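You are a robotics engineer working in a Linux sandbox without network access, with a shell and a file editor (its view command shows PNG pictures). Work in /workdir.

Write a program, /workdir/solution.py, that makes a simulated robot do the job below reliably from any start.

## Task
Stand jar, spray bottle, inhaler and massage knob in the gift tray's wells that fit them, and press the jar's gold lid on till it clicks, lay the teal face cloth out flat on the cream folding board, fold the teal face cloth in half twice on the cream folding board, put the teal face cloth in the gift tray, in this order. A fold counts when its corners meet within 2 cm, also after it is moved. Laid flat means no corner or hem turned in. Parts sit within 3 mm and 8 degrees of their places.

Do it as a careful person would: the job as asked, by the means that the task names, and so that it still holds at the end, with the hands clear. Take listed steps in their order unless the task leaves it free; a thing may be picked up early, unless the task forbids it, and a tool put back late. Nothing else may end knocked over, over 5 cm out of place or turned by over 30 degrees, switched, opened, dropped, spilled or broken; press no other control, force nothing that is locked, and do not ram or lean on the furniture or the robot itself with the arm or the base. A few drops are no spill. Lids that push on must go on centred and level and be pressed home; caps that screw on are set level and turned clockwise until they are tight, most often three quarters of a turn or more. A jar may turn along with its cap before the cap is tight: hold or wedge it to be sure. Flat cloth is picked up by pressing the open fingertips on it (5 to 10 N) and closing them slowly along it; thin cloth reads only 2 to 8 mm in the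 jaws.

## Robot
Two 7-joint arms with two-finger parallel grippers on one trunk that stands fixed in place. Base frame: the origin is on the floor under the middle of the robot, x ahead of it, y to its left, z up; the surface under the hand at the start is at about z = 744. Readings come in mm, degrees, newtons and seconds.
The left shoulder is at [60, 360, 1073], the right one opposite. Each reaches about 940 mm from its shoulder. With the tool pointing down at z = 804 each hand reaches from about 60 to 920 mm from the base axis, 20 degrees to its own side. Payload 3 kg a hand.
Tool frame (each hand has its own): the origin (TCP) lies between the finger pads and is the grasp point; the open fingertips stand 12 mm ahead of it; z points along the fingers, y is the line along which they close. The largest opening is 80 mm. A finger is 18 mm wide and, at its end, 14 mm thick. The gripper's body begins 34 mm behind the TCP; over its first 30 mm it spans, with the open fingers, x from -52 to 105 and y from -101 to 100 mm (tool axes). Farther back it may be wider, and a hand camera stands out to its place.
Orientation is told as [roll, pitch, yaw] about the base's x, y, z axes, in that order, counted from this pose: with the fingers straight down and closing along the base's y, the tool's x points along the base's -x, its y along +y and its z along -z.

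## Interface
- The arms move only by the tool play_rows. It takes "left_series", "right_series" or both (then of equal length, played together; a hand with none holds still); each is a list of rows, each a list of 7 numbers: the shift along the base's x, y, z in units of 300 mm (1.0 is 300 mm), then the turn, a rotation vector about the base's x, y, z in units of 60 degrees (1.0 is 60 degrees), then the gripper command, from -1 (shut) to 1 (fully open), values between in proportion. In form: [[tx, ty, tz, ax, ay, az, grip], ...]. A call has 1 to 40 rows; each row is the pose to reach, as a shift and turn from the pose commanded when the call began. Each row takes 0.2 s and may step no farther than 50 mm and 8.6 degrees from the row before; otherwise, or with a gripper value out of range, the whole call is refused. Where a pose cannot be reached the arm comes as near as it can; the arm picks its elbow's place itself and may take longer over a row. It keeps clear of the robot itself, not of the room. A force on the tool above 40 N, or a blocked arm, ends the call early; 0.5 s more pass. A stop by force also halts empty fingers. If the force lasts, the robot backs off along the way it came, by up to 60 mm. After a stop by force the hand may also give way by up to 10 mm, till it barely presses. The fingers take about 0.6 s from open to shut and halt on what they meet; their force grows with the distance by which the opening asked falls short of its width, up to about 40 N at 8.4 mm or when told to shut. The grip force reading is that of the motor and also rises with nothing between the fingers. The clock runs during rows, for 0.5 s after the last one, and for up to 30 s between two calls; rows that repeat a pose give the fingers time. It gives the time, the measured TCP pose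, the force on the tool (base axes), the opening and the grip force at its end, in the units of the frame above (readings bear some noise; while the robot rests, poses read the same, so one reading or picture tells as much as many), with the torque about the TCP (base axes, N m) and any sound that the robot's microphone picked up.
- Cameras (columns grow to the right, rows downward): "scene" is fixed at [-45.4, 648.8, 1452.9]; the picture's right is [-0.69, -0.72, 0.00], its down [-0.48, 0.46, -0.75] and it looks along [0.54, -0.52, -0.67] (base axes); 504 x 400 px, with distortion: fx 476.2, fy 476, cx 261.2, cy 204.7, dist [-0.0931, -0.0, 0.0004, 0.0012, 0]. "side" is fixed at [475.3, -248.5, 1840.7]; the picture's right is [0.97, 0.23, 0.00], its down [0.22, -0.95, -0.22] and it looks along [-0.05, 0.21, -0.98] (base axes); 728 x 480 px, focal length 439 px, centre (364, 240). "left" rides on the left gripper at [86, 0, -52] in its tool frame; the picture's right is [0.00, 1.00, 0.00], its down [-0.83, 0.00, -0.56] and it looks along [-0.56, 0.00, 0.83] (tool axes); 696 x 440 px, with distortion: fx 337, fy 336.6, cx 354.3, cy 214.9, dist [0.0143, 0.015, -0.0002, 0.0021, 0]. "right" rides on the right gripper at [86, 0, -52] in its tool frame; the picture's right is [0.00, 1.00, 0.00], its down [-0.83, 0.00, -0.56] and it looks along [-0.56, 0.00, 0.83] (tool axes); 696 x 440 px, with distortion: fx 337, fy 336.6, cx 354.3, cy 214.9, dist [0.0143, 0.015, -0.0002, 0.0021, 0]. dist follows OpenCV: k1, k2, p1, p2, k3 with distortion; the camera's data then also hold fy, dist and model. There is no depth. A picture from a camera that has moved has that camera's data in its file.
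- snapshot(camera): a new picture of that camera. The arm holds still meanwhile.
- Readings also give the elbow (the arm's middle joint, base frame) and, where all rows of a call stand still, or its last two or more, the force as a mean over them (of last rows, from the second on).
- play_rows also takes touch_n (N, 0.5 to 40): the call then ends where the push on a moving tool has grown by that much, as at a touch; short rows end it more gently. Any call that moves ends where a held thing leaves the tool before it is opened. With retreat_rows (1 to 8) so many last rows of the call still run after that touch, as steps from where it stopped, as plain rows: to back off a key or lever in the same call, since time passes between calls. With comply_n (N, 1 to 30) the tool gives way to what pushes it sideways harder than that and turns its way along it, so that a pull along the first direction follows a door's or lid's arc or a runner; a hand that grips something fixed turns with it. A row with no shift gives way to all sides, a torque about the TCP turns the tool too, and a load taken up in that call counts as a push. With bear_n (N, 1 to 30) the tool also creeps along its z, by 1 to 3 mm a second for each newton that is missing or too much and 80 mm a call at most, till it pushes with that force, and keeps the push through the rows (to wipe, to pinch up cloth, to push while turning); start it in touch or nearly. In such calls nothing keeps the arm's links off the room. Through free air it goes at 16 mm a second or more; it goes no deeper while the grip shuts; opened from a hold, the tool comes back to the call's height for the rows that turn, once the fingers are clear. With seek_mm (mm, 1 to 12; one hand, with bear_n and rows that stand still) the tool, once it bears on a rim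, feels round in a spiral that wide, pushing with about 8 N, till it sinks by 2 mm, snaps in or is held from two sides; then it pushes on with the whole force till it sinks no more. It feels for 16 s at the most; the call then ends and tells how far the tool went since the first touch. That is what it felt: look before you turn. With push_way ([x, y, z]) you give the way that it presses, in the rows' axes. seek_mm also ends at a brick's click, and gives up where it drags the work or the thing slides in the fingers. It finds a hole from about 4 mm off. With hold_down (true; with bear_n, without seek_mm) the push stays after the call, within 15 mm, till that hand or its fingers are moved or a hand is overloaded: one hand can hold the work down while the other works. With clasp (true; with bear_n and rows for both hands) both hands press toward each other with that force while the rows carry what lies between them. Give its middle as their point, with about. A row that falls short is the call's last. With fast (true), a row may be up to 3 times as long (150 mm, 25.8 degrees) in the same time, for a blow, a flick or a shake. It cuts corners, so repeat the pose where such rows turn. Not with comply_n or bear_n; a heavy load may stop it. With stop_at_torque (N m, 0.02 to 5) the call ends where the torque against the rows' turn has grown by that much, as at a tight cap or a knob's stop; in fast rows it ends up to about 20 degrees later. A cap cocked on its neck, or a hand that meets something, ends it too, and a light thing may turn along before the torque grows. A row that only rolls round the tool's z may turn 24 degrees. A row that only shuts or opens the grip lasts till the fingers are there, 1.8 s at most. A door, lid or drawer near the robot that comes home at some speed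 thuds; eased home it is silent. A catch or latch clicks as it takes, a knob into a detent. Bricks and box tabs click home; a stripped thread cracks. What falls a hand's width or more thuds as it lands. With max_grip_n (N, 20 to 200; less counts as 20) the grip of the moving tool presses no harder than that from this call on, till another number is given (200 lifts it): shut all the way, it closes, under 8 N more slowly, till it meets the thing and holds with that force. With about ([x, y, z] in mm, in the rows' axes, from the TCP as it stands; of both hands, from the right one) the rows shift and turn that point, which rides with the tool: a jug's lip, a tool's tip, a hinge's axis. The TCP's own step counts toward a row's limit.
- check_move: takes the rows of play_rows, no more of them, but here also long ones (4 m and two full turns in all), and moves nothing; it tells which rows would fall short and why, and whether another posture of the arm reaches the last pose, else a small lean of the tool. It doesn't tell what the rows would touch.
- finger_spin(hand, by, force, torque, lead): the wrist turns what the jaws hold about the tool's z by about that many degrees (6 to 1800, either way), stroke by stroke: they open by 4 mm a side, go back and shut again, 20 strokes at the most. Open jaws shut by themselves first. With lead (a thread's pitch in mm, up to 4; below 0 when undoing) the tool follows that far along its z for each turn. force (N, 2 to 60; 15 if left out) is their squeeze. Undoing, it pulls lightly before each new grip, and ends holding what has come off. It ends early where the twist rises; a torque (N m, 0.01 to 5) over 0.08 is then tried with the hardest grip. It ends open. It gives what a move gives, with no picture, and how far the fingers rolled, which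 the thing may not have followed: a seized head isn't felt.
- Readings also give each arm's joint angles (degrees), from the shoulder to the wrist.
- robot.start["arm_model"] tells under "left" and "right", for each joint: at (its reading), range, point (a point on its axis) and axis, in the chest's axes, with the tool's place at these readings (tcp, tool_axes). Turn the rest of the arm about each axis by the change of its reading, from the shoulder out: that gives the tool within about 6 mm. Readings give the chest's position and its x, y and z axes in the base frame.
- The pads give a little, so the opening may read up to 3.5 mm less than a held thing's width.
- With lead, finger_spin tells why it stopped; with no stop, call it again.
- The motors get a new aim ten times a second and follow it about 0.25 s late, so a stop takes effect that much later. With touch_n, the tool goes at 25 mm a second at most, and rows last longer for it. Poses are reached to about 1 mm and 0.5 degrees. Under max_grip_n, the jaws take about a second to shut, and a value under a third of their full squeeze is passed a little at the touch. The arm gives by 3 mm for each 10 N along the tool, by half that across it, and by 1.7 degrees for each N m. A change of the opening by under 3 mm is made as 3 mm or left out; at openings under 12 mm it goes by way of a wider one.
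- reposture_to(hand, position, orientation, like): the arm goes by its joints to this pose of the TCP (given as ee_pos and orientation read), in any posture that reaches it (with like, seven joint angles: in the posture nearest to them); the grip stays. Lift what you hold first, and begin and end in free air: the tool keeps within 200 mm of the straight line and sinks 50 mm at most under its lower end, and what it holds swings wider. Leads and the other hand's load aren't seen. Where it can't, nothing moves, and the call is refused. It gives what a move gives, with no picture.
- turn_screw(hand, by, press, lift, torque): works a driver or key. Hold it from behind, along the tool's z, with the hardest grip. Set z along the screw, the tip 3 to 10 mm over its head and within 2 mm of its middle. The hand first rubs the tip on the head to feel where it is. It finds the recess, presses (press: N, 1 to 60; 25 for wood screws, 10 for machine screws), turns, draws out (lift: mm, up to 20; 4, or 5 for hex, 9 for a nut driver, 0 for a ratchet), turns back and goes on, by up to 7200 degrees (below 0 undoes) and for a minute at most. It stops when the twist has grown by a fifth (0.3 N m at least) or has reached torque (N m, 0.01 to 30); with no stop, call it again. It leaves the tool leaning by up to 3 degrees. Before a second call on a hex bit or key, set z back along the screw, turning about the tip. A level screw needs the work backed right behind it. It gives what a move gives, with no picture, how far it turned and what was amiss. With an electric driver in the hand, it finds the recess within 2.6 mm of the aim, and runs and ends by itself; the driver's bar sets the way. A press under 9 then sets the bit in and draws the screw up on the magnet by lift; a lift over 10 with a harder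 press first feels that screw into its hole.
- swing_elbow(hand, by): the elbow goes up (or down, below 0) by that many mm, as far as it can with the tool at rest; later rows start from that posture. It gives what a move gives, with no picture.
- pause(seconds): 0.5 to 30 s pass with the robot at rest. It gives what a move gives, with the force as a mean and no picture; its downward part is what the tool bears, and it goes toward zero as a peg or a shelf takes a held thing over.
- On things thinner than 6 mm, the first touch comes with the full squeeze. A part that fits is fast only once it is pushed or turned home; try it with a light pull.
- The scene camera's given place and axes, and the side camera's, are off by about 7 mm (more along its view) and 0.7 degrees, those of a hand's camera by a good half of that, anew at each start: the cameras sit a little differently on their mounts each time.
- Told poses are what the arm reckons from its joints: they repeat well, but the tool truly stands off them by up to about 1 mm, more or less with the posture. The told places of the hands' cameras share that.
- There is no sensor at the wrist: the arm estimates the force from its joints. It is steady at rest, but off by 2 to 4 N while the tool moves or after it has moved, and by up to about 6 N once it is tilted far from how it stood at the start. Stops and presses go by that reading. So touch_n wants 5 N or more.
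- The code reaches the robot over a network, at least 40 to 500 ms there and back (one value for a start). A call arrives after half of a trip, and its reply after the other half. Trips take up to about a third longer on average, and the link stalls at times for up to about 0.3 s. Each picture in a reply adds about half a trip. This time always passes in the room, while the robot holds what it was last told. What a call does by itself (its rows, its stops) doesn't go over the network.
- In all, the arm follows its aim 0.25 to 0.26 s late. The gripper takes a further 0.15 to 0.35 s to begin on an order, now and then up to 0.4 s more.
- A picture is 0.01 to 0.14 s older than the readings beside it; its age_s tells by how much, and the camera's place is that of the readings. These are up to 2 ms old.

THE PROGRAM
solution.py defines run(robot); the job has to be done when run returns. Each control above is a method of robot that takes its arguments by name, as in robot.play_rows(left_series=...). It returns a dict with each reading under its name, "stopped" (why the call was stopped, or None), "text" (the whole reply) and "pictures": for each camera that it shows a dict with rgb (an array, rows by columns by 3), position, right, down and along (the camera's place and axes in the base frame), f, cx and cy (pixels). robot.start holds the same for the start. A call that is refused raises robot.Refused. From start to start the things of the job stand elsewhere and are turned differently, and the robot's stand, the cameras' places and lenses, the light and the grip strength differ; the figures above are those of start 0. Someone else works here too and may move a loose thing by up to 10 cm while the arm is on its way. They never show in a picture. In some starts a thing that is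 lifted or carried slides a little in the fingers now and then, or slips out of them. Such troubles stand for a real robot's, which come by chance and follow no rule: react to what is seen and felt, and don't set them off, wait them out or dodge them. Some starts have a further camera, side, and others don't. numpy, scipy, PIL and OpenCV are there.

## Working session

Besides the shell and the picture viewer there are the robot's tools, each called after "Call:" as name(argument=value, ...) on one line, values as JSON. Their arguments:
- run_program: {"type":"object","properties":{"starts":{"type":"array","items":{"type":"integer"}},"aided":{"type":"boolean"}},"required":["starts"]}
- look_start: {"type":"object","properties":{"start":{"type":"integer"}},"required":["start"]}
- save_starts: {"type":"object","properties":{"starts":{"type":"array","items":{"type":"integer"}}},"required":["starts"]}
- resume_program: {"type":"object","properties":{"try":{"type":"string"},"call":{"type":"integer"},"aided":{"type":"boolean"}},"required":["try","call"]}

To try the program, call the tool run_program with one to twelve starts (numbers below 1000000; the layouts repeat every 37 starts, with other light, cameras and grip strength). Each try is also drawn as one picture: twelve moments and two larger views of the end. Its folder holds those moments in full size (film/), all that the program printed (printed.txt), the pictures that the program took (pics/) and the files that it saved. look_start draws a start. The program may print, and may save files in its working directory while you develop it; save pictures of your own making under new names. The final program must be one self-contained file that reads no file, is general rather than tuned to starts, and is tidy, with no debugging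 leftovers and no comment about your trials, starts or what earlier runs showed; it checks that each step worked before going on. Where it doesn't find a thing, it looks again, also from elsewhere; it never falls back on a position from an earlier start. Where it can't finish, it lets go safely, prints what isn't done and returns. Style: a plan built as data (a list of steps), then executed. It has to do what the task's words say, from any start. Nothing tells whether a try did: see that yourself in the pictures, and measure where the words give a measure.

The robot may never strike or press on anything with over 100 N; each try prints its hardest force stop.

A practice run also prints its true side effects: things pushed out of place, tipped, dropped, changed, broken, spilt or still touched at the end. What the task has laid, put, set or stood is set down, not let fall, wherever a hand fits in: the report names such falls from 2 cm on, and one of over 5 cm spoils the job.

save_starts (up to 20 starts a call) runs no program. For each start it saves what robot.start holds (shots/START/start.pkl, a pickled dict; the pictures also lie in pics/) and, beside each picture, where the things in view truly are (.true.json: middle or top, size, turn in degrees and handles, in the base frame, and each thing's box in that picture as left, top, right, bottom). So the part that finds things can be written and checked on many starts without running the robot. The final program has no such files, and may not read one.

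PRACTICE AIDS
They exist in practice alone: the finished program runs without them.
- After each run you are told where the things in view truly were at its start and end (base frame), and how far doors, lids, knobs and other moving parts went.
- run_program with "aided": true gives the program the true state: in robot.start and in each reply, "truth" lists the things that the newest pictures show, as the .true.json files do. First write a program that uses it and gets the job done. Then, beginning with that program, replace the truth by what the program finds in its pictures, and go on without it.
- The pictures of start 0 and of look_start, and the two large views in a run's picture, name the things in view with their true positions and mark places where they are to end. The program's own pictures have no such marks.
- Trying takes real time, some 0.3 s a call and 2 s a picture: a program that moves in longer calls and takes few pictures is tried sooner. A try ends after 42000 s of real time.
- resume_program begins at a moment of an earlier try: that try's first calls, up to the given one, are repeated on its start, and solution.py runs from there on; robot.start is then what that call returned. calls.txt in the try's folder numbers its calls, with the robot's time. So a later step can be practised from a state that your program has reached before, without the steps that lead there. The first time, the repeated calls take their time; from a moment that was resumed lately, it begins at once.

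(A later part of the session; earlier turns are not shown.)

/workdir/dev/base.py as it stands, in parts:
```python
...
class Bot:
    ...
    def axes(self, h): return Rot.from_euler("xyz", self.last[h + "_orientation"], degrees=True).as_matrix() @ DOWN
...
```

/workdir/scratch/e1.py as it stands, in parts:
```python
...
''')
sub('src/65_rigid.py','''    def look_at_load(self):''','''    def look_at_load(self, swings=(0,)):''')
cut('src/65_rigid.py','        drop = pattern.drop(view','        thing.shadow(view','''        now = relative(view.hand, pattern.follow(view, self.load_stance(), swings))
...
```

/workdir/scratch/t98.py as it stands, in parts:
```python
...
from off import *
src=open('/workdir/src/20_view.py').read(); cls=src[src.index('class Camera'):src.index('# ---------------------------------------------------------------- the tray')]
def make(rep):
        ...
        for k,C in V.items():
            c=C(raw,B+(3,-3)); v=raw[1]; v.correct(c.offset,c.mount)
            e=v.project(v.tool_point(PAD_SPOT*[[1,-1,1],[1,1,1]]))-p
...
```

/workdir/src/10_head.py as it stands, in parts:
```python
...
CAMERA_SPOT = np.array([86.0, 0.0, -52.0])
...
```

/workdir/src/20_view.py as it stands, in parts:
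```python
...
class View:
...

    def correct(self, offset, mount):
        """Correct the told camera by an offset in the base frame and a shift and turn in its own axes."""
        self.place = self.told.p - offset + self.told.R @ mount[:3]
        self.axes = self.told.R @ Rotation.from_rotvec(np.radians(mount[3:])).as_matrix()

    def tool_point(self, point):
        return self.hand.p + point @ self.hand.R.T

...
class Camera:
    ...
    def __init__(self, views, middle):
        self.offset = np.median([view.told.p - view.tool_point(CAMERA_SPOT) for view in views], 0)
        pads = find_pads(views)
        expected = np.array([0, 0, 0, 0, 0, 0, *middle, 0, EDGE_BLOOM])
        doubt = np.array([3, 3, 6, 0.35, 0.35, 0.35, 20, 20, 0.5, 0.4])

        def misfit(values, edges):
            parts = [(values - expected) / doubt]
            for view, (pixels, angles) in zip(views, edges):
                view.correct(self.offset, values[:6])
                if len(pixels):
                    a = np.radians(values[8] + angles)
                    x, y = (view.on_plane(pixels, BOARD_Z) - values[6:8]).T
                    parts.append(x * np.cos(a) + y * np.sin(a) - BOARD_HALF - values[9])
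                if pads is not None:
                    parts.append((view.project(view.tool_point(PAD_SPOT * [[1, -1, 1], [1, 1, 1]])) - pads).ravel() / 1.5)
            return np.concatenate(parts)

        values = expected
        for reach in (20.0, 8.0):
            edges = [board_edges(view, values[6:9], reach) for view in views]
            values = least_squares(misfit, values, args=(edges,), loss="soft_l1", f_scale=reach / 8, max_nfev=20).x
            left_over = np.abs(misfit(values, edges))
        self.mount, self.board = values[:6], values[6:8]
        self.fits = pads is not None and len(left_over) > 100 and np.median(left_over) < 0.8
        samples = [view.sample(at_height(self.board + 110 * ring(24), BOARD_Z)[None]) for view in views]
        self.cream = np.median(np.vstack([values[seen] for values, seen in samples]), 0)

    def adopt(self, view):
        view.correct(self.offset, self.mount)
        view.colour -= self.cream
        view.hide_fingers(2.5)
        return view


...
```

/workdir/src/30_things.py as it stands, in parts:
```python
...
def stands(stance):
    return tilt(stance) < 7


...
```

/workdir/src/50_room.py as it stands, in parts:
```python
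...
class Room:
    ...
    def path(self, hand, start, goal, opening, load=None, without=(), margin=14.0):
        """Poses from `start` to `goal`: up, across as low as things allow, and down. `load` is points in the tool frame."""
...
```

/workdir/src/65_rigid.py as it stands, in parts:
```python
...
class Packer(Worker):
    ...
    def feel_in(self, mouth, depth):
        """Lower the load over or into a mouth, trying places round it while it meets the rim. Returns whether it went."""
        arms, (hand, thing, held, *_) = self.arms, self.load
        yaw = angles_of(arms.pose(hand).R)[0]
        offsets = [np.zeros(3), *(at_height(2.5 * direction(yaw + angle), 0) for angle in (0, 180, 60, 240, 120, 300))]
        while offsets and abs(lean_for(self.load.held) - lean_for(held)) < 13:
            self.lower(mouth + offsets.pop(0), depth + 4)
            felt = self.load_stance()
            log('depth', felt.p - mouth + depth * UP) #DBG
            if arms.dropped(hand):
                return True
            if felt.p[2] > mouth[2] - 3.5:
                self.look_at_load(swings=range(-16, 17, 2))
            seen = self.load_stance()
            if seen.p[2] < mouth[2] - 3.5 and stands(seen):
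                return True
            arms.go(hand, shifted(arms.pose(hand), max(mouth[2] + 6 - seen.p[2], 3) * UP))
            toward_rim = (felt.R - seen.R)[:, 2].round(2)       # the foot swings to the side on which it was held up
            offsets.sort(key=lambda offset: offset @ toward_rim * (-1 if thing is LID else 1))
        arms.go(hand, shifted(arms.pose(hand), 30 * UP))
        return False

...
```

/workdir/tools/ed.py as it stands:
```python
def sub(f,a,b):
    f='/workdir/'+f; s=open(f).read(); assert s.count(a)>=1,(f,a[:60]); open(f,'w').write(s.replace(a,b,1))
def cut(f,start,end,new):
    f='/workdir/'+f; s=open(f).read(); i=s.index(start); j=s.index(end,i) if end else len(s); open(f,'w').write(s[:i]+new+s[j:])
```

```bash
cd /workdir && cat src/70_fold.py
```

```text
# ---------------------------------------------------------------- spreading, folding and stowing the cloth

ROUNDS = 20
MEETING_ONCE, MEETING_TWICE, MEETING_STOWED = 23.0, 19.0, 16.5      # how far apart the tips of a good fold are seen
CREASE_TO_TIP = 142.0
MOST_BUCKLE = 24.0  # how far the longest layer may be pushed up the tray's wall
HALF, QUARTER = (156, 302), (158, 158)      # the sides of the folded cloth

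FIRST_SKEW = 10.0   # the first fold is made askew, since the second one leaves its outer layer short

# A pinch: the jaws' opening; how far inside the edge its middle lies; the roll that brings the outer finger down
# beside the layers; how far it draws the cloth toward the edge; how far beyond the TCP the edge falls when let go;
# and the least width that the jaws read with all layers in them.
Bite = namedtuple("Bite", "opening depth roll drag lead least")
RIDGE = Bite(CLOTH_BITE, 0, 0, 0, 0, 2)
ONE_LAYER = Bite(CLOTH_BITE, 16, 4, 12, 32, 2)
CORNER_TIP = Bite(32.0, 12, 5, 10, 23, 2)
TWO_LAYERS = Bite(CLOTH_BITE, 16, 8, 15, 31, 6.4)
FOUR_LAYERS = Bite(56.0, 24, 12, 0, 43, 10.2)

Handling = namedtuple("Handling", "cost pinches bite paths")     # each path begins with the pose of its pinch


def has_sides(box, sides):
    return bool((np.abs(np.linalg.norm(box[1:3] - box[:2], axis=1) - sides) < 20).all())


def best(plans, good_enough=45):
    """The first of these plans that is good enough, else the best."""
    found = []
    for plan in plans:
        found.append(plan)
        if plan.cost < good_enough:
            break
    return min(found, key=first)


class Folder(Packer):
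    """Handles the cloth: each move is planned from a fresh picture, and judged by the next."""

    def __init__(self, robot):
        super().__init__(robot)
        self.cloth = None
        self.misses = []
        self.side = None        # where the second fold leaves the corners: 1 at the left, -1 at the right
        self.ahead = None       # in the tray, the direction of the cloth that lay ahead on the board

    def see_cloth(self, near=None):
        """Look straight down on the whole cloth."""
        room = self.room
        if near is None:
            near = np.mean([block[:2] for block in room.cloth], 0) if room.cloth else room.board
        for _ in range(3):
            cloth = self.note_cloth(self.view_of(at_height(near, BOARD_Z), 450)) \
                or self.search(self.note_cloth, near - room.board, "face cloth")
            aside, near = dist(cloth.middle, near), cloth.middle
            if aside < (90 if cloth.whole else 10):
                break
        self.cloth = cloth
        return cloth

    def misgiving(self, pinch):
        return sum(60 for place in self.misses if dist(place, pinch.edge) < 20)

    def handling(self, pinches, ways, bite=ONE_LAYER):
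        """The best way for hands to make these pinches and pass these (point, turn about the vertical)."""
        options = {hand: [] for hand in pinches}
        for hand, pinch in pinches.items():
            for yaw, (cost, pose) in {yaw: (cost, pose) for cost, yaw, pose in self.room.pinching(hand, pinch, bite)[::-1]}.items():
                if all(max(abs(yaw), abs(yaw + change)) <= MOST_YAW for _, change in ways[hand]):
                    costs, poses = zip(*(self.room.reaching(hand, point, yaw + change) for point, change in ways[hand]))
                    options[hand].append((cost + self.misgiving(pinch) + max(costs), [pose, *poses]))
        found = [Handling(math.inf, pinches, bite, None)]
        for choice in itertools.product(*options.values()):
            paths = {hand: path for hand, (_, path) in zip(options, choice)}
            gap = min(hands_apart(dict(zip(paths, poses)), bite.opening) for poses in zip(*paths.values())) if len(paths) > 1 else 99
            if gap > 18:
                found.append(Handling(sum(map(first, choice)) + max(45 - gap, 0), pinches, bite, paths))
        return min(found, key=first)

    def pinch(self, plan):
        """Take hold of the cloth. Returns whether all hands of the plan have it."""
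        arms, poses = self.arms, {}
        if len(plan.paths) == 1:
            self.park(OTHER[next(iter(plan.paths))])
        for hand in sorted(plan.paths, key=lambda hand: -dist(arms.pose(hand).p, PARK[hand].p)):
            edge, inward = plan.pinches[hand]
            if self.follow(hand, shifted(plan.paths[hand][0], 90 * UP), plan.bite.opening):
                self.misses += 4 * [edge]
                return False
            close = sight_cloth(arms.look(hand), edge - 70, edge + 70, 400)
            found = close and (edge if plan.bite is RIDGE and close.covers(edge[None]) else close.pinch_near(edge).edge)
            log('pinch error', close and found - edge) #DBG
            if close is None or dist(found, edge) > 16:
                self.misses.append(edge)
                return False
            poses[hand] = shifted(plan.paths[hand][0], at_height(inward * ((found - edge) @ inward), 0))
        arms.move({hand: [shifted(pose, 22 * UP)] for hand, pose in poses.items()})
        for hand, pose in poses.items():
            arms.go(hand, shifted(pose, -6 * UP), touch_n=5)
        for shares in ((1, 1, 1, 0.7, 0.4, 0, 0), (0, 0), (0, 0)):
            if not arms.play({hand: [(arms.pose(hand), plan.bite.opening * share) for share in shares] for hand in poses}, bear_n=6):
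                break
        missed = [plan.pinches[hand].edge for hand in poses if arms.width(hand) < plan.bite.least]
        if missed:
            self.misses += missed
            arms.move({hand: [shifted(arms.pose(hand), 10 * UP)] for hand in poses})
            self.release(poses, plan.bite.opening)
        return not missed

    def release(self, hands, opening):
        arms = self.arms
        arms.play({hand: [(arms.pose(hand), opening)] for hand in hands})
        arms.move({hand: [shifted(arms.pose(hand), 90 * UP)] for hand in hands}, step=30.0)

    def handle(self, plan, halt=None, step=30.0):
        """Pinch, carry and let go as planned, resting at the pose `halt`. Returns whether all went through."""
        arms = self.arms
        if plan.cost == math.inf:
            raise Trouble("the hands find no way to take the face cloth")
        if not self.pinch(plan):
            return False
        stop = None
        if halt:
            stop = arms.move({hand: path[1:halt + 1] for hand, path in plan.paths.items()}, step=step)
            if not stop:
                arms.play({hand: [(path[halt], 0.0)] * 5 for hand, path in plan.paths.items()})
        if not stop:
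            stop = arms.move({hand: path[(halt or 0) + 1:] for hand, path in plan.paths.items()}, step=step)
        if stop and any(arms.width(hand) > 2 for hand in plan.paths):
            arms.move({hand: [shifted(arms.pose(hand), 30 * UP), shifted(path[-1], 70 * UP), shifted(path[-1], 15 * UP)]
                       for hand, path in plan.paths.items()}, step=step)
        self.release(plan.paths, plan.bite.opening)
        self.misses.clear()
        return not stop

    # Spreading. Hung from any point, the cloth trails a corner; hung from a corner, the opposite one; hung from a
    # corner and from a point beside the opposite one, two neighbouring corners; and hung from these it is flat.

    def flat_middle(self):
        return self.room.board + (-22, np.clip((170 - self.room.board[1]) / 4, -22, 22))

    def lay_flat(self):
        moves = ((self.sheet_plans, self.flat_middle()), (self.triangle_plans, self.room.board + (-60, 30)),
                 (self.trail_plans, self.room.board + (-60, 50)))
        near, history = None, []
        for _ in range(ROUNDS):
            cloth = self.see_cloth(near)
            tips = cloth.square()
            if tips is not None and (np.abs(tips - self.room.board) < BOARD_HALF).all():
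                cost, self.side = min(self.foldings(tips))
                if cost < math.inf:
                    return True
            for plans, place in moves:
                plan = None if history[-3:] == [plans] * 3 else min(plans(cloth), key=first, default=None)
                if plan and plan.cost < 650:
                    history.append(plans)
                    near = place if self.handle(plan, halt=3) else None
                    break
            else:
                history.clear()
        raise Trouble("the face cloth did not come to lie flat")

    def drape(self, pinches, span, depth, end):
        """Lift the cloth with both hands `span` apart, and draw it from the table's near edge up to `end`."""
        line = pinches["left"].edge - pinches["right"].edge
        change, start = wrap(90 - heading(line)), self.room.low[0] - 10
        middle = (pinches["left"].edge + pinches["right"].edge) / 2
        ways = {}
        for hand, (edge, inward) in pinches.items():
            y = end[1] + SIDE[hand] * span / 2
            halfway = (middle + (start, end[1])) / 2 + SIDE[hand] * np.linalg.norm(line) / 2 * direction(90 - change / 2)
            ways[hand] = [(at_height(edge + 15 * inward, BOARD_Z + 80), 0), (at_height(halfway, BOARD_Z + 0.8 * depth), change / 2)]
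            ways[hand] += [(np.array([x, y, BOARD_Z + height]), change) for x, height in (
                (start, depth + 30), (start + 100, depth - 35), (max(end[0] - 90, start + 150), 85), (end[0], 26))]
        return self.handling(pinches, ways)

    def sheet_plans(self, cloth):
        """Take a corner, and the one at the other end of its hem."""
        for corner, hem in itertools.product(cloth.corners, (0, 1)):
            along, inward = corner.hems[hem], corner.hems[1 - hem]
            ends = [(50 * (other_hem != hem) + 50 * (other.hems[1 - other_hem] @ inward < 0.3), other.tip, other.pinch(other_hem))
                    for other in cloth.corners for other_hem in (0, 1) if -other.hems[other_hem] @ unit(other.tip - corner.tip) > 0.8]
            ends += [(120, bulge.edge, bulge) for bulge in cloth.bulges()[:3] if unit(bulge.edge - corner.tip) @ along > 0.96]
            for doubt, tip, pinch in ends:
                length, line = dist(tip, corner.tip), unit(tip - corner.tip)
                doubt += CLOTH_SIDE - length + 2 * max(55 - cloth.hem_run(corner, 1 - hem), 0)
                if line @ along > 0.8 and 0.72 < length / CLOTH_SIDE < 1.04 and abs(line[1]) > 0.35 and doubt < 220:
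                    pinches = dict(zip(HANDS, sorted((corner.pinch(hem), pinch), key=lambda p: -p.edge[1])))
                    plan = self.drape(pinches, CLOTH_SIDE - 2 * CORNER_INSET - 10, CLOTH_SIDE - 20,
                                      self.flat_middle() + (CLOTH_SIDE / 2 - ONE_LAYER.lead, 0))
                    yield plan._replace(cost=plan.cost + doubt)

    def triangle_plans(self, cloth):
        """Take one end of a long-drawn cloth, and its edge beside the other end."""
        left, right = sorted(cloth.ends(), key=lambda pinch: -pinch.edge[1])
        if dist(left.edge, right.edge) < 1.12 * CLOTH_SIDE or unit(left.edge - right.edge)[1] < 0.35:
            return
        for hand, end, other in (("right", right, left), ("left", left, right)):
            places = [(200, end.edge + 80 * spin(angle) @ unit(other.edge - end.edge)) for angle in (-40, 40)]
            for corner, hem in itertools.product(cloth.corners, (0, 1)):
                run = min(cloth.hem_run(corner, hem) - 15, 100)
                if dist(corner.tip, end.edge) < 45 and run >= 45:
                    places.append((2 * (100 - run), corner.tip + run * corner.hems[hem]))
            for doubt, place in places:
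                beside = cloth.pinch_near(place)
                span = max(dist(other.edge, beside.edge) - 25, CLOTH_SIDE)
                end = self.room.board + (60, span / 2 - 90) - np.clip((self.room.board[1] - 75) / 150, 0, 1) * np.array([45, 55])
                plan = self.drape({hand: beside, OTHER[hand]: other}, span, 250, end)
                yield plan._replace(cost=plan.cost + doubt + 50 * (hand == "left"))

    def trail_plans(self, cloth):
        """Take a corner, a bulge or any of the cloth, and draw it out from the board's near right to its far left."""
        start, way = self.room.board + (-175, -140), direction(62)
        holds = [(0, Pinch(corner.tip + 4 * corner.hems.sum(0), unit(corner.hems.sum(0))), ONE_LAYER) for corner in cloth.corners]
        holds += [(100 + 15 * rank, pinch, ONE_LAYER) for rank, pinch in enumerate(cloth.bulges()[:5])]
        holds += [(300, Pinch(cloth.middle + 30 * way, -way), RIDGE) for way in ring(8)]
        for (penalty, pinch, bite), hand, share in itertools.product(holds, HANDS, (1.0, 0.7)):
            if share < 1 and plan.cost < math.inf:
                continue
            for extra, change in ((0, wrap(heading(-way) - heading(pinch.inward))), (30, wrap(heading(way) - heading(pinch.inward), 180))):
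                ways = [(at_height(pinch.edge + 20 * pinch.inward, BOARD_Z + 90), 0),
                        (at_height(0.7 * pinch.edge + 0.3 * start, BOARD_Z + 390), change / 2)]
                ways += [(at_height(start + share * along * way, BOARD_Z + height), change)
                         for along, height in ((0, 430), (20, 370), (130, 345), (270, 255), (370, 130), (415, 34))]
                plan = self.handling({hand: pinch}, {hand: ways}, bite)
                yield plan._replace(cost=plan.cost + penalty + extra + 400 * (1 - share))
            if plan.cost < 40 and hand == HANDS[0] and share == 1:
                return

    # Folding and stowing.

    def turn_over(self, pinches, targets, bite, height):
        """Bring pinched edges over onto their targets, letting go at that height."""
        ways = {}
        for hand, (edge, inward) in pinches.items():
            start, end = edge + 16 * inward, targets[hand] - (bite.drag + bite.lead) * unit(targets[hand] - edge)
            ways[hand] = [(at_height(start + share * (end - start), BOARD_Z + up), 0)
                          for share, up in ((0.1, 65), (0.35, 105), (0.65, 105), (0.92, height + 30), (1, height))]
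        return self.handling(pinches, ways, bite)

    def first_fold(self, tips, side):
        """Both hands bring the near corners onto the far ones. The second fold is to go to that side."""
        pinches, targets = {}, {}
        for hand, (near, far, other) in zip(HANDS, (tips[[3, 2, 0]], tips[[0, 1, 3]])):
            inset = CORNER_INSET * unit(other - near)
            pinches[hand] = Pinch(near + inset, unit(far - near))
            beyond = 4.0 if side == SIDE[hand] else 1.5
            targets[hand] = far + inset + side * FIRST_SKEW * unit(tips[2] - tips[1]) + beyond * unit(far - near)
        return self.turn_over(pinches, targets, CORNER_TIP, 28)

    def second_folds(self, box, side):
        """One hand brings a short edge onto the one at that side, holding it near its two corners."""
        ahead = unit(box[1] - box[0])
        for inset, hand in itertools.product((45, 60, 30, 80, 100), HANDS):
            edge, target = (box[1:3] - inset * ahead)[::side]
            plan = self.turn_over({hand: Pinch(edge, unit(target - edge))}, {hand: target + 4 * ahead}, TWO_LAYERS, 36)
            yield plan._replace(cost=plan.cost + 2 * abs(inset - 45))

    def towing(self, hand, pinch, ways):
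        """The best way to pass these (point, turn about the vertical, roll) at the slant of the pinch, lest the layers shear."""
        found, blocks = [Handling(math.inf, {hand: pinch}, FOUR_LAYERS, None)], self.room.hard_blocks()
        for cost, yaw, pose in self.room.pinching(hand, pinch, FOUR_LAYERS):
            if all(abs(yaw + change) <= MOST_YAW for _, change, _ in ways):
                poses = [Pose(point, turn(UP, change) @ turn(at_height(across(pinch.inward), 0), roll) @ pose.R) for point, change, roll in ways]
                cost += self.misgiving(pinch) + max(self.room.crowding(hand, pose, CLOTH_BITE, blocks) for pose in poses)
                found.append(found[0]._replace(cost=cost, paths={hand: [pose, *poses]}))
        return min(found, key=first)

    def stowings(self, box, side):
        """One hand takes the folded cloth by its last fold and tows it in over the tray's rim, which draws each layer taut."""
        tray, spine = self.room.tray, (box[:2] if side > 0 else box[2:]).mean(0)
        middle, inward = tray.point(COMPARTMENT), unit(box.mean(0) - spine)
        end = dist(spine, box.mean(0)) - FOUR_LAYERS.lead
        entry, *others = sorted((direction(tray.yaw + angle) for angle in (0, 180, 90)), key=lambda way: way[1])
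        courses = [(0, entry, 260), (25, entry, 190), *((150, way, 130) for way in (entry, *others))]
        for (penalty, way, run_up), ease, off_middle in itertools.product(courses, (0, 10), (0, 18, -18)):
            change, shift = wrap(heading(way) - heading(-inward)), off_middle * unit(box[1] - box[0])
            ways = [(at_height(spine + shift + along * inward, BOARD_Z + height), 0, 0) for along, height in ((45, 100), (70, 215))]
            ways += [(at_height(middle + spin(change) @ shift + along * way, TRAY_FLOOR_Z + height), change, roll) for along, height, roll in (
                (-run_up, 215, 0), (-run_up, 178, 0), (-0.62 * run_up, 122, 0), (-0.33 * run_up, 85, 4),
                (end - 24, 62 + ease / 2, 12), (end - ease / 2, 36 + ease, 12 + ease / 2))]
            for hand in self.nearest_hands((spine + middle) / 2):
                plan = self.towing(hand, Pinch(spine + shift, inward), ways)
                yield plan._replace(cost=plan.cost + penalty + 2 * ease + abs(off_middle))

    def foldings(self, tips):
        """For each side to which the second fold may go, what the folding and stowing of a flat cloth would cost."""
        half = np.array([tips[:2].mean(0), tips[1], tips[2], tips[2:].mean(0)]) - 10 * unit(tips[1] - tips[0])
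        for side in (-1, 1):
            quarter = (half + half[[3, 2, 2, 3] if side > 0 else [0, 1, 1, 0]]) / 2 - 10 * side * unit(tips[2] - tips[1])
            costs = [self.first_fold(tips, side).cost, best(self.second_folds(half, side)).cost, best(self.stowings(quarter, side)).cost]
            yield sum(costs), side

    def see_tips(self, box, corner):
        """Look down on a corner of the folded cloth, as steeply as the wall allows, for the tips of its layers."""
        tip, views = at_height(box[corner], BOARD_Z + 17), []
        for hand, yaw, back in itertools.product(HANDS, (0, 90, -90), (0, 30, 60, 90)):
            pose = self.room.viewpoint(hand, tip - (back, 0, 0), 210, yaw)
            if pose is not None:
                aside = dist((pose.p + pose.R @ CAMERA_SPOT)[:2], tip[:2])
                views.append((aside + abs(yaw) / 2 + max(30 - reach_left(hand, pose), 0) + dist(tip, SHOULDER[hand]) / 20, hand, pose))
        _, hand, pose = min(views, key=first)
        self.travel(hand, pose)
        return layer_tips(self.arms.look(hand), box, corner, tip[2])

    def see_stack(self, box):
        """The tips of the twice folded cloth. A half that lies hidden under the other shows by its crease."""
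        corner, outline = 1 + (self.side > 0), self.cloth.outline
        ahead, out = unit(box[1] - box[0]), unit(box[corner] - box[3 - corner])
        hidden = (outline[(box[corner] - outline) @ out < 50] @ ahead).min() + CREASE_TO_TIP
        tips = self.see_tips(box, corner)
        if tips and hidden < (tips @ ahead).min():
            tips.append(np.mean(tips, 0) + (hidden - np.mean(tips @ ahead)) * ahead)
        log('stack', round(min(scatter(tips), 99), 1), len(tips)) #DBG
        return np.array(tips)

    def see_box(self, near, ahead=(1, 0)):
        box = self.see_cloth(near).box(ahead)
        log('box', *box, dist(box[0], box[1]), dist(box[1], box[2]), self.cloth.area) #DBG
        return box

    def fold_once(self):
        tips = self.cloth.square()
        self.handle(self.first_fold(tips, self.side), step=24.0)
        box = self.see_box(tips[1:3].mean(0) - (70, 0))
        return has_sides(box, HALF) and all(scatter(self.see_tips(box, corner)) < MEETING_ONCE for corner in (1, 2))

    def fold_again(self):
        box = self.cloth.box((1, 0))
        for _ in range(3):
            done = self.handle(best(self.second_folds(box, self.side)), step=24.0)
            box = self.see_box(box.mean(0) + (0, done * self.side * CLOTH_SIDE / 4))
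            if done or not has_sides(box, HALF):
                break
        return has_sides(box, QUARTER) and scatter(self.see_stack(box)) < MEETING_TWICE

    def see_stowed(self, margin):
        """Whether the folded cloth lies in the tray's compartment, to within that margin."""
        tray = self.room.tray
        box = self.see_box(tray.point(COMPARTMENT), self.ahead)
        log('inside', np.abs(tray.local(self.cloth.outline) - COMPARTMENT).max(0)) #DBG
        return has_sides(box, QUARTER) and (np.abs(tray.local(self.cloth.outline) - COMPARTMENT) < COMPARTMENT_HALF + margin).all()

    def stow(self):
        box = self.cloth.box((1, 0))
        self.see_tray()
        for _ in range(3):
            plan = best(self.stowings(box, self.side))
            if self.handle(plan, halt=4, step=24.0):
                break
            box = self.see_box(box.mean(0))
            if not has_sides(box, QUARTER):
                return False
        (path,) = plan.paths.values()
        self.ahead = spin(angles_of(path[-1].R)[0] - angles_of(path[0].R)[0]) @ (box[1] - box[0])
        self.see_tray()
        return self.see_stowed(18)

    def slide(self, box, shift, change):
        """Shift the folded cloth, and turn it about its middle, under the shut fingertips. Its layers go as one."""
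        arms, room, ways = self.arms, self.room, []
        for hand, yaw in itertools.product(HANDS, (0, 45, -45, 90, -90)):
            cost, start = room.reaching(hand, at_height(box.mean(0), BOARD_Z + 27), yaw)
            end = Pose(start.p + at_height(shift, 0), turn(UP, change) @ start.R)
            ways.append((cost + room.crowding(hand, end, 0, room.hard_blocks()) + abs(yaw) / 10, hand, start, end))
        cost, hand, start, end = min(ways, key=first)
        if cost == math.inf or self.travel(hand, shifted(start, 35 * UP), 0.0):
            return
        arms.go(hand, shifted(start, 12 * UP))
        arms.go(hand, shifted(start, -10 * UP), touch_n=5)
        sunk = arms.pose(hand).p - start.p
        arms.play({hand: [(shifted(between(start, end, share), sunk), 0.0) for share in (0, *np.linspace(0, 1, 11), 1)]},
                  bear_n=4, push_way=[0, 0, -1])
        arms.go(hand, shifted(arms.pose(hand), 50 * UP), step=20.0)

    def even_out(self):
        """Slide the cloth against the wall that its corners face, till the shortest layer has come up with the others."""
        tray, box = self.room.tray, self.cloth.box(self.ahead)
        before = self.see_stack(box)
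        if not len(before):
            return False
        facing = self.side * unit(box[2] - box[1])
        change = wrap(tray.yaw - heading(facing), 90)
        out = spin(change) @ facing
        wall = (tray.point(COMPARTMENT) - box.mean(0)) @ out + COMPARTMENT_HALF[0]
        tip_gaps, edge_gaps = (wall - (points - box.mean(0)) @ facing for points in (before, box))
        self.slide(box, min(tip_gaps.max() - 2, edge_gaps.min() + MOST_BUCKLE) * out, change)
        after = self.see_stack(self.cloth.box(self.ahead)) if self.see_stowed(12) else []
        if not len(after):
            return False
        sideways = max(np.ptp(before @ across(facing)), np.ptp(after @ across(out)))
        log('EVEN', round(change), tip_gaps, edge_gaps.min().round(), 'M', round(scatter(before)), 'u', np.ptp(after @ out).round(1), 'v', sideways.round(1)) #DBG
        return math.hypot(0.8 * np.ptp(after @ out), sideways) < MEETING_STOWED
```

```bash
cd /workdir && cp -r src scratch/src_bak34 && python3 - <<'E'
import sys; sys.path.insert(0,'tools')
from ed import *
f='src/20_view.py'
sub(f,'''    def correct(self, offset, mount):
        """Correct the told camera by an offset in the base frame and a shift and turn in its own axes."""
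        self.place = self.told.p - offset + self.told.R @ mount[:3]
''','''    def correct(self, mount):
        """Correct the camera's nominal mount by a shift and a turn in its own axes."""
        self.place = self.tool_point(CAMERA_SPOT) + self.told.R @ mount[:3]
''')
sub(f,'''        self.offset = np.median([view.told.p - view.tool_point(CAMERA_SPOT) for view in views], 0)
''','')
sub(f,"view.correct(self.offset, values[:6])","view.correct(values[:6])")
sub(f,"view.correct(self.offset, self.mount)","view.correct(self.mount)")
E
sed -i 's/v.correct(c.offset,c.mount)/v.correct(c.mount)/' scratch/t98.py; time python3 scratch/t98.py; sed -n 1,200p src/35_cloth.py | grep -n "def scatter" -A8; grep -n "def layer_tips" -A32 src/35_cloth.py
```

```text
now pad px (u,v,spacing) board err fits mount: mean [-0.06 -0.12 -0.12  0.06 -0.03  1.    0.17  0.54 -0.6  -0.05 -0.03  0.01] sd [0.53 0.33 0.99 0.75 0.68 0.   2.23 2.44 5.24 0.22 0.21 0.23]
x8 pad px (u,v,spacing) board err fits mount: mean [-0.01 -0.12 -0.06  0.06 -0.04  1.    0.16  0.55 -0.58 -0.05 -0.03  0.01] sd [0.28 0.26 0.22 0.73 0.65 0.   2.29 2.43 5.27 0.22 0.22 0.23]
043.78r [ 1.7 -0.2 -2.9  0.1 -1.5  1.   5.   1.9 -0.1  0.3  0.1 -0.1] [ 0.3 -0.1 -0.3 -0.2 -1.1  1.   5.3  2.3  0.6  0.4  0.1 -0. ]
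043.92r [-1.5  0.4  2.   1.   0.6  1.  -0.2  1.1 -1.7 -0.  -0.2  0.3] [-0.6  0.2  0.3  1.1  0.3  1.  -0.4  0.9 -2.1 -0.  -0.2  0.3]
043.79l [-1.4 -0.6 -2.4  1.  -0.2  1.  -2.6  0.4  1.4 -0.6  0.3  0.1] [ 0.1 -0.6 -0.4  0.9 -0.5  1.  -2.9  0.6  1.9 -0.6  0.2  0.2]
044.114l [-1.3 -0.1 -1.2  0.3  0.7  1.  -3.4  1.1 -1.  -0.4  0.3  0. ] [-0.5 -0.2 -0.3  0.2  0.5  1.  -3.6  1.2 -0.8 -0.4  0.3  0. ]
041.59r [-1.2 -0.2  1.2 -0.6  0.8  1.  -2.6  5.4 -4.3  0.1 -0.3  0.3] [-0.3 -0.1  0.1 -0.4  0.6  1.  -2.8  5.2 -4.6  0.1 -0.3  0.3]
041.40l [ 1.1 -0.4  2.   1.1  0.1  1.  -0.4 -0.8 -3.   0.1 -0.1  0.3] [ 0.6 -0.1  0.3  1.2  0.3  1.  -0.4 -1.2 -3.5  0.1 -0.1  0.2]
161:def scatter(tips):
162-    return max((dist(a, b) for a, b in itertools.combinations(tips, 2)), default=math.inf)
131:def layer_tips(view, box, corner, z):
132-    """The tips of the layers at this corner of a folded cloth's box; none if they don't lie orderly.
133-
134-    The outline shows the tips that stick out, and the end of the stripe that of the top layer.
135-    """
136-    tip = box[corner]
137-    outward = np.array([unit(tip - box[corner - 1]), unit(tip - box[(corner + 1) % 4])])
138-    plan = Plan(view, tip - 150, tip + 150, z, 0.75)
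139-    near = (np.abs((tip - plan.grid) @ outward.T - 45) < 60).all(-1)
140-    teal = ndimage.binary_opening((likeness(plan.colour, *TEAL) > 0.3) & plan.seen, iterations=2)
141-    if (teal & near).sum() < 4000:
142-        return []
143-    level = plan.colour[..., 2]
144-    pale = (cv2.morphologyEx(teal.astype(np.uint8), cv2.MORPH_CLOSE, disc(13)) > 0) & (level > np.median(level[teal]) + 0.3)
145-    even = ndimage.gaussian_gradient_magnitude(level, 1.0) < 0.022
146-    labels, count = ndimage.label(ndimage.binary_opening(pale & even & near & ~teal, iterations=2))
147-    if not count:
148-        return []
149-    stripe = plan.grid[labels == np.bincount(labels.ravel())[1:].argmax() + 1]
150-    along = np.linalg.svd(stripe - stripe.mean(0), full_matrices=False)[2][0]
151-    along, aside = sorted((way * np.sign(way @ outward.sum(0)) for way in (along, across(along))), key=lambda way: -abs(way @ along))
152-    reach = stripe @ along
153-    tips = [stripe[reach > reach.max() - 8].mean(0) + 3.5 * along + (np.mean(STRIPE) + 3) * aside]
154-    points = plan.grid[teal & near]
155-    for way in (direction(15) @ outward, direction(75) @ outward):
156-        tips.append(points[(points @ way).argmax()] + TIP_ROUNDING * (outward.sum(0) - way))
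157-    log('tips', np.ptp(reach), *tips) #DBG
158-    return tips
159-
160-
161-def scatter(tips):
162-    return max((dist(a, b) for a, b in itertools.combinations(tips, 2)), default=math.inf)
real	0m26.211s
user	0m24.420s
sys	0m1.302s
```

```bash
cd /workdir && python3 - <<'E'
import sys; sys.path.insert(0,'tools')
from ed import *
f='src/65_rigid.py'
sub(f,"if felt.p[2] > mouth[2] - 3.5:","if felt.p[2] > mouth[2] - depth / 2:")
sub(f,"if seen.p[2] < mouth[2] - 3.5 and stands(seen):","if seen.p[2] < mouth[2] - depth / 2 and stands(seen):")
E
awk '/> put_lid_on/,/< check_things/' runs/044_start122/log.txt | cut -c1-230 | head -70; cat runs/044_start122/printed.txt | head; ls runs/044_start122 | head -20
```

```text
> put_lid_on
> carry [ 587.2 -354.8  774. ] 60 (jar)
#119 [186.0 +12s] 13  R [588.3, -354.0, 852.6] [0.1, 0.1, 49.6] w42.8 g29.5 F[0.9, -0.3, 1.2] J[-15, 18, 15, 132, -9, 31, -42] 
#120 look right ([[674.0, 445.0, 753.0], [611.0, 327.0, 743.0], [529.0, 328.0, 763.0], [632.0, 498.0, 743.0]], 0.22, 814.0)
inhand gold lid [-0. -0.  0.] 0.0
< carry View
> seat_on_jar View
< seat_on_jar [ 586.4 -354.3  774. ]
> feel_in [ 586.4 -354.3  782. ] 10.00
#121 [187.4 +5s] 3  R [587.6, -352.5, 806.2] [0.1, 0.1, 49.7] w42.5 g27.6 F[-0.3, 1.0, 2.1] J[-13, 25, 13, 131, -12, 26, -40] 
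#122 [188.7 +5s] 1 {'touch_n': 6} R [587.9, -352.3, 801.4] [0.1, 0.1, 49.7] w42.5 g27.3 F[-0.2, 0.6, 0.7] J[-13, 26, 12, 131, -13, 25, -40] stopped in row 1 (right hand): the force on the tool changed by as much as was asked; the 
depth [0.2 0.6 9.8]
#123 look right ([[674.0, 445.0, 753.0], [611.0, 327.0, 743.0], [529.0, 328.0, 763.0], [632.0, 498.0, 743.0]], 0.22, 814.0)
inhand gold lid [-0.   0.   6.5] -0.0
< feel_in True
#124 [190.9 +8s] 6 {'bear_n': 12, 'push_way': [0, 0, -1]} R [588.4, -352.6, 800.9] [-0.1, 0.0, 49.6] w42.5 g27.4 F[-2.1, -0.3, 11.5] J[-13, 26, 12, 131, -13, 25, -40] 
#125 [192.5 +5s] 1  R [588.6, -352.7, 800.1] [0.1, 0.1, 49.7] w56.4 g0.0 F[0.1, 0.5, -0.4] J[-13, 26, 12, 130, -13, 25, -40] 
#126 [193.5 +2s] 2  R [587.2, -352.5, 826.6] [0.1, 0.1, 49.6] w56.4 g0.1 F[1.0, -0.9, -1.0] J[-14, 22, 14, 132, -11, 28, -41] 
< put_lid_on None
> accept gold lid
#127 look right ([[674.0, 445.0, 753.0], [611.0, 327.0, 743.0], [529.0, 328.0, 763.0], [632.0, 498.0, 743.0]], 0.22, 814.0)
home gold lid [0.5 0.5 0. ] 0.98 0.95 False
#128 [194.8 +3s] 2  R [587.4, -352.6, 848.8] [0.1, 0.1, 49.6] w56.4 g0.0 F[0.9, -0.3, -1.1] J[-15, 19, 15, 132, -9, 30, -42] 
#129 [197.5 +7s] 11  R [626.8, -354.7, 934.1] [0.1, 22.0, 0.2] w79.9 g0.0 F[0.7, -0.2, -0.1] J[-6, 25, 8, 102, -3, 75, 2] 
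#130 look right ([[674.0, 445.0, 753.0], [611.0, 327.0, 743.0], [529.0, 328.0, 763.0], [632.0, 498.0, 743.0]], 0.22, 814.0)
home gold lid [-0.5  0.1  0. ] 1.0 0.95 False
< accept True
< pack True
> press_lid
#131 [200.7 +6s] 10  R [587.1, -354.9, 847.1] [-0.1, 0.1, 40.0] w59.8 g0.0 F[-0.1, -0.1, 0.4] J[-12, 19, 12, 132, -8, 30, -34] 
#132 look right ([[674.0, 445.0, 753.0], [611.0, 327.0, 743.0], [529.0, 328.0, 763.0], [632.0, 498.0, 743.0]], 0.22, 814.0)
lid seen [0.7 0.8 0. ]
#133 [202.6 +5s] 3  R [586.9, -354.6, 809.0] [-0.1, -0.1, 40.0] w0.0 g21.4 F[0.8, 0.3, -0.6] J[-11, 24, 10, 131, -10, 25, -32] 
#134 [203.8 +4s] 1 {'touch_n': 8} R [587.6, -354.3, 803.5] [0.0, -0.1, 40.0] w0.0 g21.3 F[-1.2, 0.0, 0.5] J[-11, 25, 10, 131, -10, 25, -32] stopped in row 1 (right hand): the force on the tool changed by as much as was asked; the 
#135 [206.0 +10s] 8 {'bear_n': 30, 'push_way': [0, 0, -1]} R [588.4, -354.4, 802.9] [-0.2, -0.1, 40.0] w0.0 g21.4 F[-8.9, -1.0, 28.9] J[-11, 25, 10, 131, -10, 24, -32] 
#136 [207.2 +4s] 3  R [586.3, -354.2, 838.3] [0.1, 0.1, 40.0] w0.0 g21.4 F[2.2, -0.2, -0.4] J[-12, 20, 12, 132, -8, 29, -34] 
< press_lid True
> check_things
> see_tray
#137 [208.5 +3s] 2  R [586.5, -354.7, 860.8] [0.1, 0.1, 40.0] w0.0 g21.9 F[0.4, 0.6, -1.1] J[-12, 17, 13, 132, -7, 32, -35] 
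#138 [210.7 +4s] 8  R [668.3, -290.5, 949.8] [0.2, 21.7, 0.0] w79.9 g0.0 F[-0.3, 0.2, 0.9] J[-1, 32, 9, 90, -2, 81, 8] 
#139 look right ([[674.0, 445.0, 753.0], [611.0, 327.0, 743.0], [529.0, 328.0, 763.0], [632.0, 498.0, 743.0]], 0.22, 814.0)
> note_tray View
tray by things [ 696.1 -300.1   81.9] [-0.3  1.9 -0.6 -1.4  0.7 -1.   0.1  0.5]
< note_tray True
< see_tray View
home spray bottle [ 0.1 -2.1  0. ] 0.95 0.68 False
home inhaler [-0.7  1.   0. ] 1.0 1.0 False
home massage knob [0.6 1.4 0. ] 1.0 1.0 False
home gold lid [-0.2 -0.6  0. ] 1.0 0.2 False
> accept gold lid
#140 look right ([[674.0, 445.0, 753.0], [611.0, 327.0, 743.0], [529.0, 328.0, 763.0], [632.0, 498.0, 743.0]], 0.22, 814.0)
home gold lid [-0.3 -0.5  0. ] 1.0 0.17 False
#141 [212.8 +3s] 4  R [628.0, -355.3, 933.3] [0.0, 22.2, 0.1] w79.9 g0.0 F[0.5, -0.3, 0.6] J[-6, 25, 7, 102, -3, 75, 2] 
#142 look right ([[674.0, 445.0, 753.0], [611.0, 327.0, 743.0], [529.0, 328.0, 763.0], [632.0, 498.0, 743.0]], 0.22, 814.0)
home gold lid [-1.2  1.   0. ] 1.0 0.96 False
#143 [216.2 +7s] 12  R [576.2, -379.0, 959.1] [0.0, 2.1, 59.8] w79.9 g0.0 F[1.6, 0.4, -0.2] J[-12, 4, 10, 132, -4, 46, -59] 
#144 look right ([[674.0, 445.0, 753.0], [611.0, 327.0, 743.0], [529.0, 328.0, 763.0], [632.0, 498.0, 743.0]], 0.22, 814.0)
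home gold lid [-0.1  1.8  0. ] 1.0 0.97 False
< accept True
< check_things True
calls.txt
film
film.png
log.txt
pics
printed.txt
solution.py
v002.pkl
v003.pkl
v006.pkl
v008.pkl
v011.pkl
v013.pkl
v015.pkl
v017.pkl
v021.pkl
v023.pkl
v031.pkl
v035.pkl
v037.pkl
```

```bash
cd /workdir && grep -n "heard" runs/044_start122/log.txt | sed 's/J\[.*\] stopped/ … stopped/' | cut -c1-60,200-420; grep -n "^#134" runs/044_start122/log.txt | rev | cut -c1-200 | rev; echo; awk '/> pack spray/,0' runs/044_start127/log.txt | cut -c1-200 | head -60
```

```text
267:#134 [203.8 +4s] 1 {'touch_n': 8} R [587.6, -354.3, 803.the commanded pose now lies on the row's line, as far along as the tool got ('heard', 'snap')

> pack spray bottle
> next_transfer spray bottle
< next_transfer (spray bottle, None, G(16,left,[ 40. -32.],w20/36))
> take spray bottle G(16,left,[ 40. -32.],w20/36)
#32 [52.2 +11s] 19  L [638.3, 775.5, 862.8] [-0.5, -32.0, 40.2] w36.6 g0.0 F[-0.4, 0.8, 0.8] J[-32, 37, -4, 111, -4, 0, 9] 
#33 look left ([[455.0, 710.0, 743.0], [388.0, 606.0, 743.0], [336.0, 548.0, 754.0], [437.0, 765.0, 743.0]], 0.24, 807.0)
#34 [53.7 +3s] 2  L [638.6, 773.9, 837.9] [0.0, -32.2, 40.0] w36.6 g0.1 F[1.1, -0.1, 0.5] J[-31, 40, -5, 110, -4, -3, 10] 
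#35 [56.0 +5s] 3 {'touch_n': 9} L [638.5, 774.5, 795.6] [0.0, -32.2, 40.0] w36.6 g0.0 F[1.0, -1.1, -0.4] J[-31, 46, -5, 108, -4, -6, 10] 
#36 [57.1 +3s] 1  L [638.4, 774.6, 796.0] [0.4, -31.9, 39.8] w19.4 g34.3 F[1.4, -0.6, 1.0] J[-31, 46, -6, 108, -4, -5, 10] 
#37 look left ([[455.0, 710.0, 743.0], [388.0, 606.0, 743.0], [336.0, 548.0, 754.0], [437.0, 765.0, 743.0]], 0.24, 807.0)
< take True
> put_in_well
> carry [672.2  17.1 744. ] 70 ()
#38 [59.7 +9s] 27  L [647.9, 564.1, 824.9] [0.2, -31.9, 40.0] w0.0 g26.3 F[0.6, 1.5, 1.1] J[11, 36, -27, 128, 8, -9, 24] stopped in row 9 (left hand): the held thing left the tool; the commanded pose 
#39 [60.9 +3s] 1  L [647.9, 564.0, 824.8] [0.2, -31.9, 39.9] w32.0 g0.1 F[0.8, 1.0, 2.1] J[11, 36, -27, 128, 8, -9, 24] 
#40 [62.1 +3s] 3  L [647.7, 564.0, 888.7] [0.2, -31.9, 39.9] w32.0 g0.0 F[0.1, -0.9, 0.9] J[18, 28, -35, 130, 7, -2, 23] 
> search_thing spray bottle
> search function [126.8 240.2] spray bottle
#41 [62.9 +2s] 1  L [647.3, 564.3, 906.1] [0.2, -31.9, 39.9] w32.0 g0.0 F[1.1, 1.4, -0.1] J[21, 26, -37, 131, 7, 0, 23] 
#42 [65.7 +5s] 11  L [593.0, 564.6, 985.4] [0.1, 1.8, 0.2] w80.0 g0.2 F[0.7, 0.1, 0.9] J[-2, 11, -20, 118, 4, 53, -23] 
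#43 look left ([[455.0, 710.0, 743.0], [388.0, 606.0, 743.0], [336.0, 548.0, 754.0], [437.0, 765.0, 743.0]], 0.24, 807.0)
> examine View spray bottle
#44 [68.5 +5s] 5  L [649.3, 633.4, 966.7] [0.1, -7.8, 0.0] w80.0 g0.0 F[0.8, 0.0, 0.9] J[-8, 22, -18, 109, 14, 45, -35] 
#45 look left ([[455.0, 710.0, 743.0], [388.0, 606.0, 743.0], [336.0, 548.0, 754.0], [437.0, 765.0, 743.0]], 0.24, 807.0)
examine 2.567868649491765 [733.3 648.6 752.5] 82.330772867907 -79.18262003994879
< examine True
< search True
< search_thing None
< carry None
< put_in_well None
> next_transfer spray bottle
< next_transfer (spray bottle, None, None)
> nudge spray bottle
> empty_hands
< empty_hands None
> pack spray bottle
> next_transfer spray bottle
< next_transfer (spray bottle, None, None)
> nudge spray bottle
> empty_hands
< empty_hands None
> pack spray bottle
> next_transfer spray bottle
< next_transfer (spray bottle, None, None)
> nudge spray bottle
> empty_hands
< empty_hands None
> pack spray bottle
> next_transfer spray bottle
< next_transfer (spray bottle, None, None)
> nudge spray bottle
> empty_hands
< empty_hands None
> pack spray bottle
> next_transfer spray bottle
< next_transfer (spray bottle, None, None)
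> nudge spray bottle
> empty_hands
< empty_hands None
> pack spray bottlebash: rev: command not found
bash: rev: command not found
```

```bash
cd /workdir && sed -n 1,110p src/30_things.py; tail -5 runs/044_start127/calls.txt | cut -c1-200; tail -3 runs/044_start131/calls.txt | cut -c1-200; grep examine runs/044_start131/log.txt | tail -3
```

```text
# ---------------------------------------------------------------- the round things

def tilt(stance):
    return math.degrees(math.acos(np.clip(stance.R[2, 2], -1, 1)))


def stands(stance):
    return tilt(stance) < 7


class Thing:
    """A round thing: its profile (radius, height), the tint that gives it away, and where it is gripped."""

    def __init__(self, name, profile, tint, spread, tinted, grip_height, grip_width):
        self.name, self.tint, self.spread, self.tinted = name, tint, spread, tinted
        self.grip_height, self.grip_width = grip_height, grip_width
        self.profile = np.array(profile, float)
        self.radius, self.height = self.profile.max(0)
        line = np.vstack([[0, 0], self.profile, [0, self.height]])
        length = np.concatenate([[0], np.linalg.norm(np.diff(line, axis=0), axis=1).cumsum()])
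        steps = np.arange(0, length[-1], 0.05)
        line = ndimage.gaussian_filter1d([np.interp(steps, length, c) for c in line.T], 12, mode="nearest")
        dr, dz = np.gradient(line, axis=1)
        slope = np.unwrap(np.arctan2(-dr, dz))
        progress = steps / 1.5 + np.concatenate([[0], np.abs(np.diff(slope)).cumsum()]) / 0.12
        keep = np.unique(progress.astype(int), return_index=True)[1]
        self.surface = self.revolve(*line[:, keep])
        self.normals = self.revolve(np.cos(slope[keep]), np.sin(slope[keep]))

    @staticmethod
    def revolve(r, z, count=72):
        return np.dstack([r[:, None, None] * ring(count), np.repeat(z[:, None], count, 1)])

    def middle(self, stance):
        return stance.p + self.height / 2 * stance.R[:, 2]

    def width_at(self, height):
        """Its width under a finger at that height."""
        return 2 * np.interp(height + np.linspace(-8, 8, 9), *self.profile.T[::-1]).max()

    def bottom(self, stance):
        return self.hull(stance)[:, 2].min()

    def resting(self, R, xy, floor):
        """Its stance with these axes on that floor, with its middle over xy."""
        stance = Pose(at_height(xy, floor) - self.height / 2 * R[:, 2], R)
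        return shifted(stance, (floor - self.bottom(stance)) * UP)

    def blocks(self, stance):
        """Columns that cover it."""
        radii = np.maximum.accumulate(self.profile[::-1, 0])[::-1]
        if stands(stance):
            return [Block(*stance.p[:2], 0, 0, 0, r, stance.p[2] + z) for r, z in zip(radii[:-1], self.profile[1:, 1])]
        heights = np.linspace(0.1, 0.9, 5) * self.height
        return [Block(x, y, 0, 0, 0, r, z + r) for (x, y, z), r in
                zip(stance.p + heights[:, None] * stance.R[:, 2], np.interp(heights, *self.profile.T[::-1]) + 2)]

    def hull(self, stance):
        return self.revolve(*self.profile.T, 12).reshape(-1, 3) @ stance.R.T + stance.p

    def shadow(self, view, stance, mask):
        """Fill the pixels that the thing covers."""
        rings = self.revolve(*self.profile.T, 24) @ stance.R.T + stance.p
        pixels = np.round(view.project(rings) * 16).astype(np.int32)
        for a, b in zip(pixels, pixels[1:]):
            cv2.fillConvexPoly(mask, cv2.convexHull(np.vstack([a, b])), 1, shift=4)
        return mask

    def outline(self, view, stance, lowest=0.0):
        """The surface points on the thing's outline in this view, above a height, with their normals."""
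        points, normals = self.surface @ stance.R.T + stance.p, self.normals @ stance.R.T
        facing = ((points - view.place) * normals).sum(-1) < 0
        rim = facing != np.roll(facing, 1, 1)
        rim[1:] |= facing[1:] != facing[:-1]
        rim &= points[..., 2] > lowest
        points, normals = points[rim], normals[rim]
        pixel = view.pixel_size(stance.p)
        own = self.shadow(view, stance, np.zeros_like(view.hidden))
        free = view.sample((points + normals * 2.5 * pixel)[None], own)[0][0] == 0
        return points[free], normals[free]

    def marks(self, view, stance):
        """Points of its tinted part that face the camera."""
        low, high = self.tinted
        points, normals = self.surface[:, ::4] @ stance.R.T + stance.p, self.normals[:, ::4] @ stance.R.T
        rays = view.place - points
        facing = (rays * normals).sum(-1) > 0.3 * np.linalg.norm(rays, axis=-1)
        heights = self.surface[:, ::4, 2]
        return points[facing & (heights >= low) & (heights <= high)]


JAR = Thing("jar", [(20.8, 0), (22, 1.5), (22, 28), (20.5, 30), (18.7, 30.5), (18.7, 38)],
            (0.02, -0.42), (0.06, 0.07), (37.9, 38), 43.0, 37.4)
BOTTLE = Thing("spray bottle", [(13, 0), (15, 2.5), (15, 33), (13.5, 38), (10, 42), (10, 55.5), (7.5, 56.5),
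                                (7.5, 76), (6, 78)], (-0.75, -0.78), (0.2, 0.2), (44, 78), 52.0, 20.0)
INHALER = Thing("inhaler", [(7.6, 0), (8.4, 1), (8.4, 52), (7.4, 59), (4.3, 65.5)],
                (0.95, -0.15), (0.27, 0.25), (1, 15), 51.0, 16.8)
KNOB = Thing("massage knob", [(11.3, 0), (12, 1.5), (12, 19), (9.9, 25), (9.4, 33.5), (15.3, 39.3), (18.3, 42.3),
                              (18.6, 46), (17.2, 50), (14.4, 54), (8.8, 57), (3, 58)],
             (0.18, -0.24), (0.06, 0.07), (2, 58), 49.0, 37.0)
LID = Thing("gold lid", [(21.7, 0), (22, 0.5), (22, 14), (20, 16)], (0.16, -0.76), (0.1, 0.16), (6, 16), 19.0, 44.0)
THINGS = (JAR, BOTTLE, INHALER, KNOB, LID)


def colour_edges(view, points, normals, reach):
    """How far along each normal the colour changes most sharply, and how sharp that is."""
    offsets = np.linspace(-reach, reach, 41)
    values, seen = view.sample(points[:, None] + normals[:, None] * offsets[:, None])
42 65.7 s play_rows
43 65.8 s snapshot
44 68.5 s play_rows
45 68.5 s snapshot
46 101.3 s play_rows
379 722.4 s play_rows
380 722.5 s snapshot
381 755.1 s play_rows
> examine View massage knob
examine 2.8431241283124127 [ 605.3 -375.4  766.5] 106.18316536156581 169.09454134734608
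< examine True
```

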